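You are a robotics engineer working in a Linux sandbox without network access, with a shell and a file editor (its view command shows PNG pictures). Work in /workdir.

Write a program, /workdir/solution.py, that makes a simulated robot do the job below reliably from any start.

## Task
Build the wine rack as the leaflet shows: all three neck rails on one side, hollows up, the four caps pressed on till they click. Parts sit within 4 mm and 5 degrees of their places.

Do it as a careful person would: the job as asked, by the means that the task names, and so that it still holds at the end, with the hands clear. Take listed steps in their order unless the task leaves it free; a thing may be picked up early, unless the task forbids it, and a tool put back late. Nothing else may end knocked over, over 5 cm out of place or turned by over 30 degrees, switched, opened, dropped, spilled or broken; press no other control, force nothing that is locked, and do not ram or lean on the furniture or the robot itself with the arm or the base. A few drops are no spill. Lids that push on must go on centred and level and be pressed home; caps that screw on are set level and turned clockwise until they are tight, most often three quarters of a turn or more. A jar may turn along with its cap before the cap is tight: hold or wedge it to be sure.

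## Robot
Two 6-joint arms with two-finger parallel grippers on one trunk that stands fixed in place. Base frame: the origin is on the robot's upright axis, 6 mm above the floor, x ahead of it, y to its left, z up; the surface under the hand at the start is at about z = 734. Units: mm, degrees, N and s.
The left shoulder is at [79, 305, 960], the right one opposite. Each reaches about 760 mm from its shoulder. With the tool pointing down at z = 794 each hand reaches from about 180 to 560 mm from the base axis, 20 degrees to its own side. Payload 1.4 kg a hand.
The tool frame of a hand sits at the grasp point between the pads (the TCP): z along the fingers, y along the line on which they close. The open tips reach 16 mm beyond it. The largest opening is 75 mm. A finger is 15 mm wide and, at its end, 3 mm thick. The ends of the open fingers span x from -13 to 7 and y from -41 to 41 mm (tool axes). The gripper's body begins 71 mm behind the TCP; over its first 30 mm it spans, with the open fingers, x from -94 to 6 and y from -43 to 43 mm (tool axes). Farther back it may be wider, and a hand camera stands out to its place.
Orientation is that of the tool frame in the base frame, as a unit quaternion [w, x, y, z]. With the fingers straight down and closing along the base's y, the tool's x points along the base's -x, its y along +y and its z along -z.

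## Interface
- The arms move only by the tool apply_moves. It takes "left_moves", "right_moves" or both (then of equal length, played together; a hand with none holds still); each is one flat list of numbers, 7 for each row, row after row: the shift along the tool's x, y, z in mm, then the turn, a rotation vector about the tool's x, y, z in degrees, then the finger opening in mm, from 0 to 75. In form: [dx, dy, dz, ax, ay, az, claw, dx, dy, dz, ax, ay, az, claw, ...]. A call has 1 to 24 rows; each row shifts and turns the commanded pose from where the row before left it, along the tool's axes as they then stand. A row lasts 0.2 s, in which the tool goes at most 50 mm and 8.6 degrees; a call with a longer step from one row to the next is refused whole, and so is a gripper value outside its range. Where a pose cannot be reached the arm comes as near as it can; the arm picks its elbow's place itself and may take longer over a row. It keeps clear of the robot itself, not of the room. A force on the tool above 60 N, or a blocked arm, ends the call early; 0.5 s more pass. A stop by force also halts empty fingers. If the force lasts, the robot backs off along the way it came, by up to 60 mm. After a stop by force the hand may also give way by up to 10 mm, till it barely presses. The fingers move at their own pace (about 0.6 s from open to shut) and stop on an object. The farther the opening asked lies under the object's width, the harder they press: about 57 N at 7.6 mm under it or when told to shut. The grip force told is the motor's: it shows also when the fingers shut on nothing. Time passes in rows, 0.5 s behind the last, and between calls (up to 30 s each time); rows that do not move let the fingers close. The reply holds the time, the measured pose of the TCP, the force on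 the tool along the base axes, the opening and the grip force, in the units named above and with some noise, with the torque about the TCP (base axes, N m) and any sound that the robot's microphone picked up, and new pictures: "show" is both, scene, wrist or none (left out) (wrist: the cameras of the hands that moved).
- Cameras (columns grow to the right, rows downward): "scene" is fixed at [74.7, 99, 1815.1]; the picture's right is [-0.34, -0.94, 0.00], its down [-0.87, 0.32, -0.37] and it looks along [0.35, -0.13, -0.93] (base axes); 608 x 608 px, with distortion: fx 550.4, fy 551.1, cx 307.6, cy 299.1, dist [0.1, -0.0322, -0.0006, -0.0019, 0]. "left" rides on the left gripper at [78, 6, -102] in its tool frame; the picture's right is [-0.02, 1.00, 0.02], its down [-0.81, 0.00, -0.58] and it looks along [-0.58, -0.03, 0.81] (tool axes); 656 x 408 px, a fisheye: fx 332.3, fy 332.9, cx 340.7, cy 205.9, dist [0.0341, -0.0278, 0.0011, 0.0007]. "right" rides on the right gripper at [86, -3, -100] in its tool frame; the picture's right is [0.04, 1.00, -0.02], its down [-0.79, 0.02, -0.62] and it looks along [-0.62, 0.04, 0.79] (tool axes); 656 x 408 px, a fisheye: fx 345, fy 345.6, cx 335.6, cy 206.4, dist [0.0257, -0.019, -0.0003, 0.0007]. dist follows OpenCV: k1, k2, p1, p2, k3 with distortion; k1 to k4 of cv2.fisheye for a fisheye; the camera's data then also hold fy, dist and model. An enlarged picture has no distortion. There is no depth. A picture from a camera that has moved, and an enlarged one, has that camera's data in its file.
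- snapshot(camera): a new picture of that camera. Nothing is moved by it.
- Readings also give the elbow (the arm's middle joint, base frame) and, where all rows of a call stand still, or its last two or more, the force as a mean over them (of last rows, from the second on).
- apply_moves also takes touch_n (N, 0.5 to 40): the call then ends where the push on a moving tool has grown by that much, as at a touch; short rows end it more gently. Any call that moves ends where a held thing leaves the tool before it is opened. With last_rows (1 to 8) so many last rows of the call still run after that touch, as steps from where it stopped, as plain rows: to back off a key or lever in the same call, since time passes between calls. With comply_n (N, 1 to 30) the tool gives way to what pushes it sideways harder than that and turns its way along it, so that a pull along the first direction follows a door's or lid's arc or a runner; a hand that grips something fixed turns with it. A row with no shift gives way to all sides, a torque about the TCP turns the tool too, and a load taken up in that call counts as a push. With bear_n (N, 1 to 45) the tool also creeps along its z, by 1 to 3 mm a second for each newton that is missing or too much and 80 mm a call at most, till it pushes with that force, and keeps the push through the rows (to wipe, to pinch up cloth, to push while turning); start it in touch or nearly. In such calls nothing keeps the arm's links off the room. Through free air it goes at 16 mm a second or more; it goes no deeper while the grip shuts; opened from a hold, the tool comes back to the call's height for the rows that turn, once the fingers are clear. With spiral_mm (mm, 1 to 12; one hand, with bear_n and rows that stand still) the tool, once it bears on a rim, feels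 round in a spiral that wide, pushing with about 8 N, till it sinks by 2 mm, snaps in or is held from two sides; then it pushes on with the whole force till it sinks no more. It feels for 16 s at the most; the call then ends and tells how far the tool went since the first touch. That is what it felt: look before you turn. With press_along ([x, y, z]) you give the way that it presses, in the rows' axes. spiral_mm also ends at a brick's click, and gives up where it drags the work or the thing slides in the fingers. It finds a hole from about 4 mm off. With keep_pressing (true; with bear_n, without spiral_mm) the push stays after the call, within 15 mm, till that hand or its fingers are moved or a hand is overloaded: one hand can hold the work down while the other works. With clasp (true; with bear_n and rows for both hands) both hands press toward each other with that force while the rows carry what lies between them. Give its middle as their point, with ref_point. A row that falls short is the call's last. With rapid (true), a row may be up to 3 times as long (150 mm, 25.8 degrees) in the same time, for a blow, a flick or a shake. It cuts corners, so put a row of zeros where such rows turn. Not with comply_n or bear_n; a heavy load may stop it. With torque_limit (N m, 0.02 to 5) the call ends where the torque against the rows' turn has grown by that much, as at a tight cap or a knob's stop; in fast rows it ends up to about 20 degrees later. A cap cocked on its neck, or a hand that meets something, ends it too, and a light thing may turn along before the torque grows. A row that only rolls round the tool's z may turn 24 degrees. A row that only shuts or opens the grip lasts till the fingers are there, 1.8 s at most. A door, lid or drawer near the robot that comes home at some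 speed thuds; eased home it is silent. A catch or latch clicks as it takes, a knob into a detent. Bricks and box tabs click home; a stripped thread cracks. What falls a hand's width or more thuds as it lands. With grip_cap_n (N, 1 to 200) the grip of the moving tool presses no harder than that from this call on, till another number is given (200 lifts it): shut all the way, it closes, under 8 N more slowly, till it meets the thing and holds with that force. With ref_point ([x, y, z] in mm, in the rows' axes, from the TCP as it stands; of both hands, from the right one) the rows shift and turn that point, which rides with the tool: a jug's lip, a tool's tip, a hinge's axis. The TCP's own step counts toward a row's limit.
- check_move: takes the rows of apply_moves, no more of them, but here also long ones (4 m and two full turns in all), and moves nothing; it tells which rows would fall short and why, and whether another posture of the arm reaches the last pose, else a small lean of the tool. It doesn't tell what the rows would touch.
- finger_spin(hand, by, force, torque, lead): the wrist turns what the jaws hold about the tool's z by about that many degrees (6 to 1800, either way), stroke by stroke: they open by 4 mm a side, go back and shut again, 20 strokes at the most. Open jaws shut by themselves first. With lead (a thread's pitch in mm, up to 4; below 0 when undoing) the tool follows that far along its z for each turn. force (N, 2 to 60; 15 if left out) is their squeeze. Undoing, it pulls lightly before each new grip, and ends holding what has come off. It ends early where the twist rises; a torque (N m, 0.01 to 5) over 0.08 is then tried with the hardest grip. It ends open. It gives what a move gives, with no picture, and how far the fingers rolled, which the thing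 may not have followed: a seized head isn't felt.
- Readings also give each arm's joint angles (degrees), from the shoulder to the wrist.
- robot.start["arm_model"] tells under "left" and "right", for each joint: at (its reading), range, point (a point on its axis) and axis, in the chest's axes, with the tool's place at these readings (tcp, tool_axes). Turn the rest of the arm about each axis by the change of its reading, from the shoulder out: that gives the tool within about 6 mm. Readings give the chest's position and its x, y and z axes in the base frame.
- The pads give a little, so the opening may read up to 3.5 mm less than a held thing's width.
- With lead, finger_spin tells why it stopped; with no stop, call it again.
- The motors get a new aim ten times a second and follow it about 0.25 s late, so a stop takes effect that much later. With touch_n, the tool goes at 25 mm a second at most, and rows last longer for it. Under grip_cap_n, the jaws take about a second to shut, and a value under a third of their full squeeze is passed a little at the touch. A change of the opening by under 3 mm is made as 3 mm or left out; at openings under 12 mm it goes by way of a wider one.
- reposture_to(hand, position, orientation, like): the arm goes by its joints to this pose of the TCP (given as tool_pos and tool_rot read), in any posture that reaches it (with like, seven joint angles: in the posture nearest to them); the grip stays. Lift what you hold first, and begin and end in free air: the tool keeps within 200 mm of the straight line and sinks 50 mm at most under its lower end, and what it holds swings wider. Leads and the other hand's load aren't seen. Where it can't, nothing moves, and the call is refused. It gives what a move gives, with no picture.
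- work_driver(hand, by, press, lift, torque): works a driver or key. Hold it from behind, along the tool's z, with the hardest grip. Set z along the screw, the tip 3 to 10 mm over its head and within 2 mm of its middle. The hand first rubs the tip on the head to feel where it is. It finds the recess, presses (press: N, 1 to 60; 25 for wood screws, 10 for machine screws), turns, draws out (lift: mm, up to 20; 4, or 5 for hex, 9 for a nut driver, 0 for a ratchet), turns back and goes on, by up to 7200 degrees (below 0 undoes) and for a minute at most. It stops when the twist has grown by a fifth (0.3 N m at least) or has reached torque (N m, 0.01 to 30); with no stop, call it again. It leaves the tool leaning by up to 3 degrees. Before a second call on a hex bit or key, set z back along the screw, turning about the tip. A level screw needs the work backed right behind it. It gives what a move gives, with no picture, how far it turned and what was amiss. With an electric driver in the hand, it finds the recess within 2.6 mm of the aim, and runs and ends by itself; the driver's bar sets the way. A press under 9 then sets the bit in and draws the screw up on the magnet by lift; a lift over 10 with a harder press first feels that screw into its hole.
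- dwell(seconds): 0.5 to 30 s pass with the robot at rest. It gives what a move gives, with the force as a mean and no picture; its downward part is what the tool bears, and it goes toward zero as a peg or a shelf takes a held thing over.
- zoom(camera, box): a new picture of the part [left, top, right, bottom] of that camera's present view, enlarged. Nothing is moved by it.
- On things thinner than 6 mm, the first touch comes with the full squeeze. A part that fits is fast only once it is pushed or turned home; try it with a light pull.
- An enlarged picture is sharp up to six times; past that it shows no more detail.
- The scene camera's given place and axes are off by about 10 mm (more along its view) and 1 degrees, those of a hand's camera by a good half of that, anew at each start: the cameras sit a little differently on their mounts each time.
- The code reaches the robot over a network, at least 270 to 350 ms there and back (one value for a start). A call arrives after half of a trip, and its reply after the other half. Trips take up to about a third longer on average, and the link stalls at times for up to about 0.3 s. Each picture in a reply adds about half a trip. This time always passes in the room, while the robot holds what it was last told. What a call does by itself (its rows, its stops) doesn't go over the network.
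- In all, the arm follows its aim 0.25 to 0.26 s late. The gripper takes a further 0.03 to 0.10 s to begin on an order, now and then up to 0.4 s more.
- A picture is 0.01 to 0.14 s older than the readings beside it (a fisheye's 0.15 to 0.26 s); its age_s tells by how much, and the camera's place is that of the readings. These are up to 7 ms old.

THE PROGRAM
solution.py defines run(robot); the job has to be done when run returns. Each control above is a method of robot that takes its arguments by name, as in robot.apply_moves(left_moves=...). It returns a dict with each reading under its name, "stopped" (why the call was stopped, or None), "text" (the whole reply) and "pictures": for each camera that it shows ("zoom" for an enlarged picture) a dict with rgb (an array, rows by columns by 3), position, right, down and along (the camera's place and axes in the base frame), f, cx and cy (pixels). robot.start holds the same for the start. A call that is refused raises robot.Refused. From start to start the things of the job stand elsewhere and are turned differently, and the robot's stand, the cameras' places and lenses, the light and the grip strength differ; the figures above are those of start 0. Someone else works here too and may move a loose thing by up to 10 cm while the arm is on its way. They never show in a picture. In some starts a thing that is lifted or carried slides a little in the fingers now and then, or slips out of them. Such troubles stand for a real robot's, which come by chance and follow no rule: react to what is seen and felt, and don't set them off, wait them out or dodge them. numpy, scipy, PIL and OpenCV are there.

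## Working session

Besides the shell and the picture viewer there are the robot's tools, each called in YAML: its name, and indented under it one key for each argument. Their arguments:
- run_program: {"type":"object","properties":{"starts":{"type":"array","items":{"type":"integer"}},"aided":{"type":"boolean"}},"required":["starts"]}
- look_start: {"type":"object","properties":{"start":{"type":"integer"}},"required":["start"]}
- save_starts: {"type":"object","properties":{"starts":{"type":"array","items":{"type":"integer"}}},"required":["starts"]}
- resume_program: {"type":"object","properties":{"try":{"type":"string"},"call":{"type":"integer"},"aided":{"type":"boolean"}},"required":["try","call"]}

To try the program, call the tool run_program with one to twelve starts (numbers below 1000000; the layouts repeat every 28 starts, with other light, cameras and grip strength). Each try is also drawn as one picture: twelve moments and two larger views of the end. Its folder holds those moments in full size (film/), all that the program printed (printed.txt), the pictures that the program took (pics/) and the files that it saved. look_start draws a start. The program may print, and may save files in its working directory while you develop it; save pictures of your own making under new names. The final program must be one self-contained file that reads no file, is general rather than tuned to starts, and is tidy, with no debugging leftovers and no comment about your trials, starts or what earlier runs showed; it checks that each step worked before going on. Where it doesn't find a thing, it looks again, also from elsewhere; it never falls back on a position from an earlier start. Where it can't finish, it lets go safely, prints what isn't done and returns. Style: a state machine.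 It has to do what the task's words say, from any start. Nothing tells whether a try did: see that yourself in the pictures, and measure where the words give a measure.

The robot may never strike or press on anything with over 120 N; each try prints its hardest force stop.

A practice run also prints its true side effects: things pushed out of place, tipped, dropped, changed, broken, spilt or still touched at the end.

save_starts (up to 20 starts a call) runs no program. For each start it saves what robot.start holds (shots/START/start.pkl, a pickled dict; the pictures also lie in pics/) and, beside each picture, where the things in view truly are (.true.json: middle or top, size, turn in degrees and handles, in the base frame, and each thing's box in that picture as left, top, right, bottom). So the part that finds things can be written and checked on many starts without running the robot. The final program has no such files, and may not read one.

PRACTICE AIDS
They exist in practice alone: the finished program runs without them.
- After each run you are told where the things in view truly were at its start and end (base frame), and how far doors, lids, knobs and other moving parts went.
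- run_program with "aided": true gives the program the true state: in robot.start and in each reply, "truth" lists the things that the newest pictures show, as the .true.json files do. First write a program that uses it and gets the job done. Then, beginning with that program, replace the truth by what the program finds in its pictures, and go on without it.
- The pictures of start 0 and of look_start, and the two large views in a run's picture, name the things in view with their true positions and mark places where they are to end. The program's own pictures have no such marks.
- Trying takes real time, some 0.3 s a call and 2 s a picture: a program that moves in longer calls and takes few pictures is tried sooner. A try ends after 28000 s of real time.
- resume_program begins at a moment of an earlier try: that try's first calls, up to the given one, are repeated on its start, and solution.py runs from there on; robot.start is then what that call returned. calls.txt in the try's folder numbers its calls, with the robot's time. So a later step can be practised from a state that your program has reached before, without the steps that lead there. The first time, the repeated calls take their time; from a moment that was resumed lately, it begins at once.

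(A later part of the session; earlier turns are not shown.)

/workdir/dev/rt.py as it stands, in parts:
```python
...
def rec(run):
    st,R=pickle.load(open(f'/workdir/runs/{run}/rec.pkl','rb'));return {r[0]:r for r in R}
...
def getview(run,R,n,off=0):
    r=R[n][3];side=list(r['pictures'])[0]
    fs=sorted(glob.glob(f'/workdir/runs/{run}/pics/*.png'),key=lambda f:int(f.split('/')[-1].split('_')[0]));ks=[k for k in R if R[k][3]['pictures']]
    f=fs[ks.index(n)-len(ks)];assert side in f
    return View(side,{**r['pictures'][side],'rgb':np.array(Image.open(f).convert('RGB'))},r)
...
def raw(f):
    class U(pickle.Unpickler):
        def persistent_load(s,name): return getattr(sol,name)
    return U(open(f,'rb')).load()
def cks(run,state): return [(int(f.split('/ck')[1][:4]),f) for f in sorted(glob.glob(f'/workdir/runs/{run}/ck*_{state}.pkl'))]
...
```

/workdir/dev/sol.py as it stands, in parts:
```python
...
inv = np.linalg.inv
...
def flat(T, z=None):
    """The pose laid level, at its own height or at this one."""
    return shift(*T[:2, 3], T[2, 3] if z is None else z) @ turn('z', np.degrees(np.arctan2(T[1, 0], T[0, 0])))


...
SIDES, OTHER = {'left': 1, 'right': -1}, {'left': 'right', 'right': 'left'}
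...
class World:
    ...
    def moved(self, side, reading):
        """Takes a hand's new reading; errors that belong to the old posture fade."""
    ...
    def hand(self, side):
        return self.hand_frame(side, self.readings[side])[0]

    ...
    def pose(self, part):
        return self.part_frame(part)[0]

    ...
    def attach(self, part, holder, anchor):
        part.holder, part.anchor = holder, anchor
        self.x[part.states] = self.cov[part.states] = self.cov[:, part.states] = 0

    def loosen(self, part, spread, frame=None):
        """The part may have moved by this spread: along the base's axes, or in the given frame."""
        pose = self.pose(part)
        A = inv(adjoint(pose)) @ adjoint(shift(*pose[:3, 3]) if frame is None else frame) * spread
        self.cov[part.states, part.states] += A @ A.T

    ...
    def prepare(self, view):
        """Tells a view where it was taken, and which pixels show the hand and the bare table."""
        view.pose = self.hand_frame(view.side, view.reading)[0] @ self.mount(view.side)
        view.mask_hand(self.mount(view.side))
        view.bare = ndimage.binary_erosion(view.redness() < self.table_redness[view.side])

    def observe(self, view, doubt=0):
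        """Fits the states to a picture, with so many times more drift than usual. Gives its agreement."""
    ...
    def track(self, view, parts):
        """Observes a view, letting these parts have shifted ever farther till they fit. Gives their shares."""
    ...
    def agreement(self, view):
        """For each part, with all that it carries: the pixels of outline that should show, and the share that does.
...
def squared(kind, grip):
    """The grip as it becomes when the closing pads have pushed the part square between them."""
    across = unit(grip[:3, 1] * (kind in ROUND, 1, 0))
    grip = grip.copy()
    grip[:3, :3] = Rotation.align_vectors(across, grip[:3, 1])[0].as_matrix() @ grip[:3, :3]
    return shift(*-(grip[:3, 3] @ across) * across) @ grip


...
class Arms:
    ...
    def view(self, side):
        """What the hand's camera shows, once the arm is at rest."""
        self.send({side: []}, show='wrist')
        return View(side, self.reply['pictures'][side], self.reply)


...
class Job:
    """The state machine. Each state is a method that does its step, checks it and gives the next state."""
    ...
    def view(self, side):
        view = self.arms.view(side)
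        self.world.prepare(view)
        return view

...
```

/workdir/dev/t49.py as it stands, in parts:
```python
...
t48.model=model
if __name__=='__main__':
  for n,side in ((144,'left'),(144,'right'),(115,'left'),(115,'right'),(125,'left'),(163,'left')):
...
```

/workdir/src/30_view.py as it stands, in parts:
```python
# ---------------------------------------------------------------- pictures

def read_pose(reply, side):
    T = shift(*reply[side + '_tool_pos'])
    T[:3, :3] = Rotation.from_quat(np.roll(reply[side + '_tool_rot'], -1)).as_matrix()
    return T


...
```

```bash
cd /workdir/dev; sed -n '/^class View/,/^def visible_pieces/p' ../src/30_view.py | sed -n '/cached_property/,$p'; cat > t72.py <<'E'
# scan pure slides (x,z) from the in-hand pose of the first look
from rt import *
import sys
def held_state(run,R,c):
    n0,f=[x for x in cks(run,'grasp') if x[0]<=c][-1]
    j=Job.__new__(Job);j.__dict__=raw(f);w=j.world;e=j.errand;side,part=e.side,e.part;held=False
    for n in range(n0+1,c+1):
        _,_,kw,r=R[n]
        for s in SIDES: w.moved(s,read_pose(r,s))
        m=kw.get(side+'_moves')
        if m and m[6]==0 and not held:
            held=True;down=w.hand(side)
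            w.attach(part,side,inv(squared(part.kind,inv(w.pose(part))@down)));w.loosen(part,np.array([1,.3,1,.5,1,.5]),down)
        if m and r['pictures']:
            v=getview(run,R,n);w.prepare(v)
            if n==c: return j,w,part,v
            w.track(v,[part])
if __name__=='__main__':
  for a in sys.argv[1:]:
    run,c=a.split(':');run=run.replace('_','_start');R=rec(run);j,w,part,v=held_state(run,R,int(c));x0=w.x.copy();print(a,'rows z, cols x=-2..4')
    for z in range(0,-11,-1):
        o=[]
        for x in np.arange(-2,4.1,.5):
            w.x=x0.copy();w.x[part.states]+=(x,0,z,0,0,0);o.append(w.agreement(v)[part][1])
        print(f'{z:3d}',' '.join(f'{100*s:2.0f}' for s in o))
E
python t72.py 037_210:167 037_219:234 033_201:387
```

```text
    @cached_property
    def edge_maps(self):
        """How well each pixel lies on an edge of each of 8 directions: sharp, and smeared."""
        smooth = cv2.GaussianBlur(self.colour(), (0, 0), .7)
        gx, gy = cv2.Sobel(smooth, -1, 1, 0) / 8, cv2.Sobel(smooth, -1, 0, 1) / 8
        xx, xy, yy = (gx * gx).sum(2), (gx * gy).sum(2), (gy * gy).sum(2)
        sharp, smeared, width = [], [], max(2, self.focal[0] / 250)
        for c, s in turn('z', np.arange(8) * 22.5)[:, :2, 0].astype(np.float32):
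            along = np.abs(c * c * xx + 2 * c * s * xy + s * s * yy)
            edge = np.maximum(np.sqrt(np.abs(xx + yy - along)) - 1.5 * np.sqrt(along), 0) ** 2
            edge = (255 * edge / (edge + 16)).astype(np.uint8) * self.open
            sharp.append(edge)
            smeared.append(cv2.GaussianBlur(cv2.dilate(cv2.blur(edge, (2, 2)), np.ones((5, 5))), (0, 0), width))
        return np.array(sharp), np.array(smeared)

    def edge_support(self, uv, direction, smeared=False):
        layer = np.round(np.arctan2(direction[..., 1], direction[..., 0]) * 8 / np.pi).astype(int) % 8
        return self.lookup(self.edge_maps[int(smeared)], uv, layer) / 255

    def edges_across(self, uv, direction, reach, keep=5):
        """The clearest edges on a line across each outline piece: offsets, and trust from 0 to 1."""
        normal = direction[:, ::-1] * (-1, 1)
        steps = np.arange(-reach - 2, reach + 2.1, .5)
        line = uv[:, None] + steps[:, None] * normal[:, None]
        spacing, colour = max(1, self.focal[0] / 500), self.colour()
        profile = np.mean([cv2.remap(colour, (line + k * spacing * direction[:, None]).astype(np.float32), None,
                                     cv2.INTER_CUBIC, borderMode=cv2.BORDER_REPLICATE) for k in range(-2, 3)], 0)
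        slope = 2 * norm(ndimage.gaussian_filter1d(profile, 1.4, axis=1, order=1))
        before, here, after = slope[:, 3:-5], slope[:, 4:-4], slope[:, 5:-3]
        peak = (here > before) & (here >= after) & (here > 1.5)
        offset = steps[4:-4] + peak * .25 * (before - after) / np.minimum(before - 2 * here + after, -1e-6)
        best = np.argsort(-(peak * here), axis=1)[:, :keep]
        trust = peak * here ** 2 / (here ** 2 + 20)
        return np.take_along_axis(offset, best, 1), np.take_along_axis(trust, best, 1)


def visible_pieces(edges, eyes, focal):
037_210:167 rows z, cols x=-2..4
  0 30 25 25 34 36 39 27 24 23 32 27 27 29
 -1 39 34 32 30 34 35 34 22 23 27 38 27 41
 -2 40 36 33 36 37 32 40 25 25 36 37 39 34
 -3 40 38 36 33 41 35 36 23 23 43 45 43 47
 -4 35 59 66 47 46 42 33 33 33 46 42 36 44
 -5 35 43 63 65 50 42 33 33 41 45 43 39 44
 -6 51 43 66 73 66 41 40 32 33 49 50 51 48
 -7 32 51 43 58 57 27 26 33 27 34 50 50 60
 -8 41 48 59 28 58 57 19 18 34 41 33 58 60
 -9 26 49 59 35 35 49 41 18 26 65 41 41 58
-10 41 49 41 36 35 42 41 41 35 51 34 33 58
037_219:234 rows z, cols x=-2..4
  0 80 83 38 11 11 26 26 38 32 50 50 56 70
 -1 19 79 92 98 11 11 11 41 26 24 33 50 41
 -2 12 19 19 98 98 87 11 12 12 26 24 46 35
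 -3 12 12 19 19 20 83 93 71 37 11 11 26 37
 -4 11 12 20 10 18 18 38 67 79 64 40 10 11
 -5 18 11 20 16 14 12 12 23 24 41 41 56 44
 -6 10 10 10 14 14 15 12 12 12 23 24 26 45
 -7  8  7  7  8 13 14 12 11 11 11 23 23 12
 -8  7  8  7  8  8  8 12 12  6 11 11 16 21
 -9  7 12 12  8  7  8  8 11 18  6 11 11  6
-10  7  7 12 13 12  7  7  6  6  6  6 11 11
033_201:387 rows z, cols x=-2..4
  0 38 15 10 24 27 25 20 29 35 29 29 34 34
 -1 74 70 47 26 15 35 35 44 38 41 41 25 24
 -2 16 16 70 75 78 26 17 38 53 42 51 57 39
 -3 23 14 14 16 78 78 82 66 17 27 17 36 49
 -4 28 28 23 23 24 14 40 66 65 65 39 13 21
 -5 26 20 21 19 14 14 15 23 41 44 49 45 42
 -6 18 16 15 20 10 21 18 18 18 16 29 33 34
 -7 23 20 19 18 15 14 14 12 15 13 16 21 26
 -8 21 24 25 24 22 22 28 14 12 20 13 15 13
 -9 21 21 26 28 16 26 24 29 17 22 20 16 18
-10 17 12 18 23 26 19 23 17 25 22 25 17 24
```

```bash
cd /workdir/dev; cat > t73.py <<'E'
from t72 import *
import copy,itertools
def mk(base,tries):
    def track(self, view, parts):
        self.moved(view.side, view.reading)
        prior, fits = (self.x, self.cov), []
        for doubt,(times,pitch,drop,pen) in enumerate(tries):
            self.x, self.cov = (values.copy() for values in prior)
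            part=parts[0];self.x[part.states][2]-=drop
            self.loosen(part, np.array(base)*times*(1,1,1,1,pitch,1), flat(self.hand(part.holder)))
            s = self.observe(view, 0)[part][1]
            fits.append((s-pen, self.x, self.cov, s,doubt))
            if s>.85: break
        _, self.x, self.cov, s,d = max(fits, key=lambda fit: fit[0])
        return s,d
    return track
V={'old':mk([.5,.02,2,.05,.8,.05],[(.7,1,0,0),(4,1,0,.1),(12,1,0,.14),(12,1,0,.17)]),
   'A':mk([.3,.02,2,.05,.1,.05],[(.7,3,0,0),(4,1,0,.03),(10,1,0,.05),(10,8,0,.17)]),
   'B':mk([.5,.05,2,.1,.3,.1],[(.7,1,0,0),(1,1,4,.03),(1.2,1,7,.04),(1.5,1,11,.05),(2,1,16,.06),(12,3,0,.17)])}
for a in '028_192:327 032_204:76 032_205:125 033_201:356 033_201:384 033_201:447 033_213:157 037_210:163 037_218:608 037_221:359 037_219:230'.split():
    run,c=a.split(':');run=run.replace('_','_start');R=rec(run);c=min(n for n in R if n>int(c) and R[n][3]['pictures'])
    try: j,w,part,v=held_state(run,R,c)
    except Exception as e: print(a,e);continue
    x0,c0=w.x.copy(),w.cov.copy();o=[]
    for k,f in V.items():
        w.x,w.cov=x0.copy(),c0.copy();s,d=f(w,v,[part]);o.append(f'{k} {s:.2f}/{d} {(w.x-x0)[part.states][[0,2,4]].round(1)}')
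    print(a,' | '.join(o))
E
python t73.py
```

```text
028_192:327 old 0.74/0 [-0.2 -0.3  0.1] | A 0.65/0 [-0.1 -0.3  0. ] | B 0.74/0 [-0.2 -0.3  0. ]
032_204:76 old 0.99/1 [  2.8 -15.2  -0.2] | A 0.96/1 [  2.6 -15.1  -0.1] | B 0.99/3 [  2.3 -14.8  -0. ]
032_205:125 old 0.99/0 [ 0.6 -4.  -0.3] | A 0.99/0 [ 0.5 -4.  -0.3] | B 0.99/0 [ 0.6 -4.  -0.3]
033_201:356 old 0.64/1 [ 1.  -6.4  0.2] | A 0.64/1 [ 1.  -6.4  0.1] | B 0.64/1 [ 0.7 -6.2  0.2]
033_201:384 old 0.75/0 [-0.1 -2.3 -0. ] | A 0.95/2 [-2.5 -0.6  0.8] | B 0.75/0 [-0.1 -2.3  0. ]
033_201:447 old 0.88/0 [-0.3 -4.5 -0.1] | A 0.88/0 [-0.2 -4.6 -0.1] | B 0.88/0 [-0.3 -4.5 -0. ]
033_213:157 old 0.96/1 [ 0.7 -7.8 -0.9] | A 0.93/1 [ 0.5 -7.6 -0.6] | B 0.89/1 [ 0.4 -7.5 -0.5]
037_210:163 old 0.66/0 [ 0.1 -4.3 -1.3] | A 0.46/1 [ 1.1 -9.3 -0.7] | B 0.62/1 [ 0.  -6.7 -0.4]
037_218:608 old 0.96/1 [ 0.4 -4.7 -0.1] | A 0.96/1 [ 0.4 -4.6 -0.1] | B 0.96/1 [ 0.3 -4.6 -0.1]
037_221:359 old 0.99/0 [ 0.3 -4.  -0.3] | A 0.99/0 [ 0.3 -4.  -0.3] | B 0.99/0 [ 0.3 -4.  -0.3]
037_219:230 old 0.98/0 [-0.1 -1.9  0.1] | A 0.98/0 [-0.  -1.9  0. ] | B 0.98/0 [-0.1 -1.9  0. ]
```

```bash
cd /workdir; ls src dev | head -120; wc -l src/*
```

```text
dev:
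V005.pkl
V005b.pkl
ba0.py
build.py
cal1.pkl
cal12.pkl
cal17.pkl
cal8.pkl
debug_tail.py
e1.py
e2.py
e3.py
e4.py
ed.py
fit0.py
head2.py
kin.py
mont.py
nw112.pkl
nw113.pkl
nw114.pkl
nw115.pkl
nw117.pkl
nw118.pkl
nw121.pkl
nw122.pkl
nw123.pkl
nw125.pkl
nw144.pkl
nw147.pkl
nw148.pkl
nw152.pkl
nw154.pkl
nw156.pkl
nw159.pkl
nw163.pkl
nw166.pkl
o1.txt
o2.txt
old
parts1.pkl
parts12.pkl
parts17.pkl
parts8.pkl
probe_arm.py
probe_col.py
probe_head.py
rt.py
seg.sh
sol.py
soldbg.py
src_024
src_025
src_028
src_032
src_033
src_037
st.sh
sumr.sh
sw115.pkl
sw125.pkl
sw144.pkl
sw163.pkl
t1.py
t10.py
t11.py
t12.py
t13.py
t14.py
t15.py
t16.py
t17.py
t18.py
t19.py
t2.py
t20.py
t21.py
t22.py
t23.py
t24.py
t24b.py
t24c.py
t25.py
t26.py
t27.py
t28.py
t29.py
t3.py
t30.py
t31.py
t32.py
t33.py
t34.py
t35.py
t36.py
t36s.py
t37.py
t38.py
t39.py
t4.py
t40.py
t41.py
t42.py
t43.py
t44.py
t45.py
t46.py
t47.py
t48.py
t49.py
t5.py
t50.py
t51.py
t52.py
t53.py
t54.py
t55.py
t56.py
t57.py
    19 src/00_head.py
   145 src/10_geometry.py
   220 src/20_shapes.py
   118 src/30_view.py
   348 src/40_world.py
   269 src/50_find.py
   466 src/60_plan.py
   112 src/70_arms.py
   418 src/80_job.py
  2115 total
```

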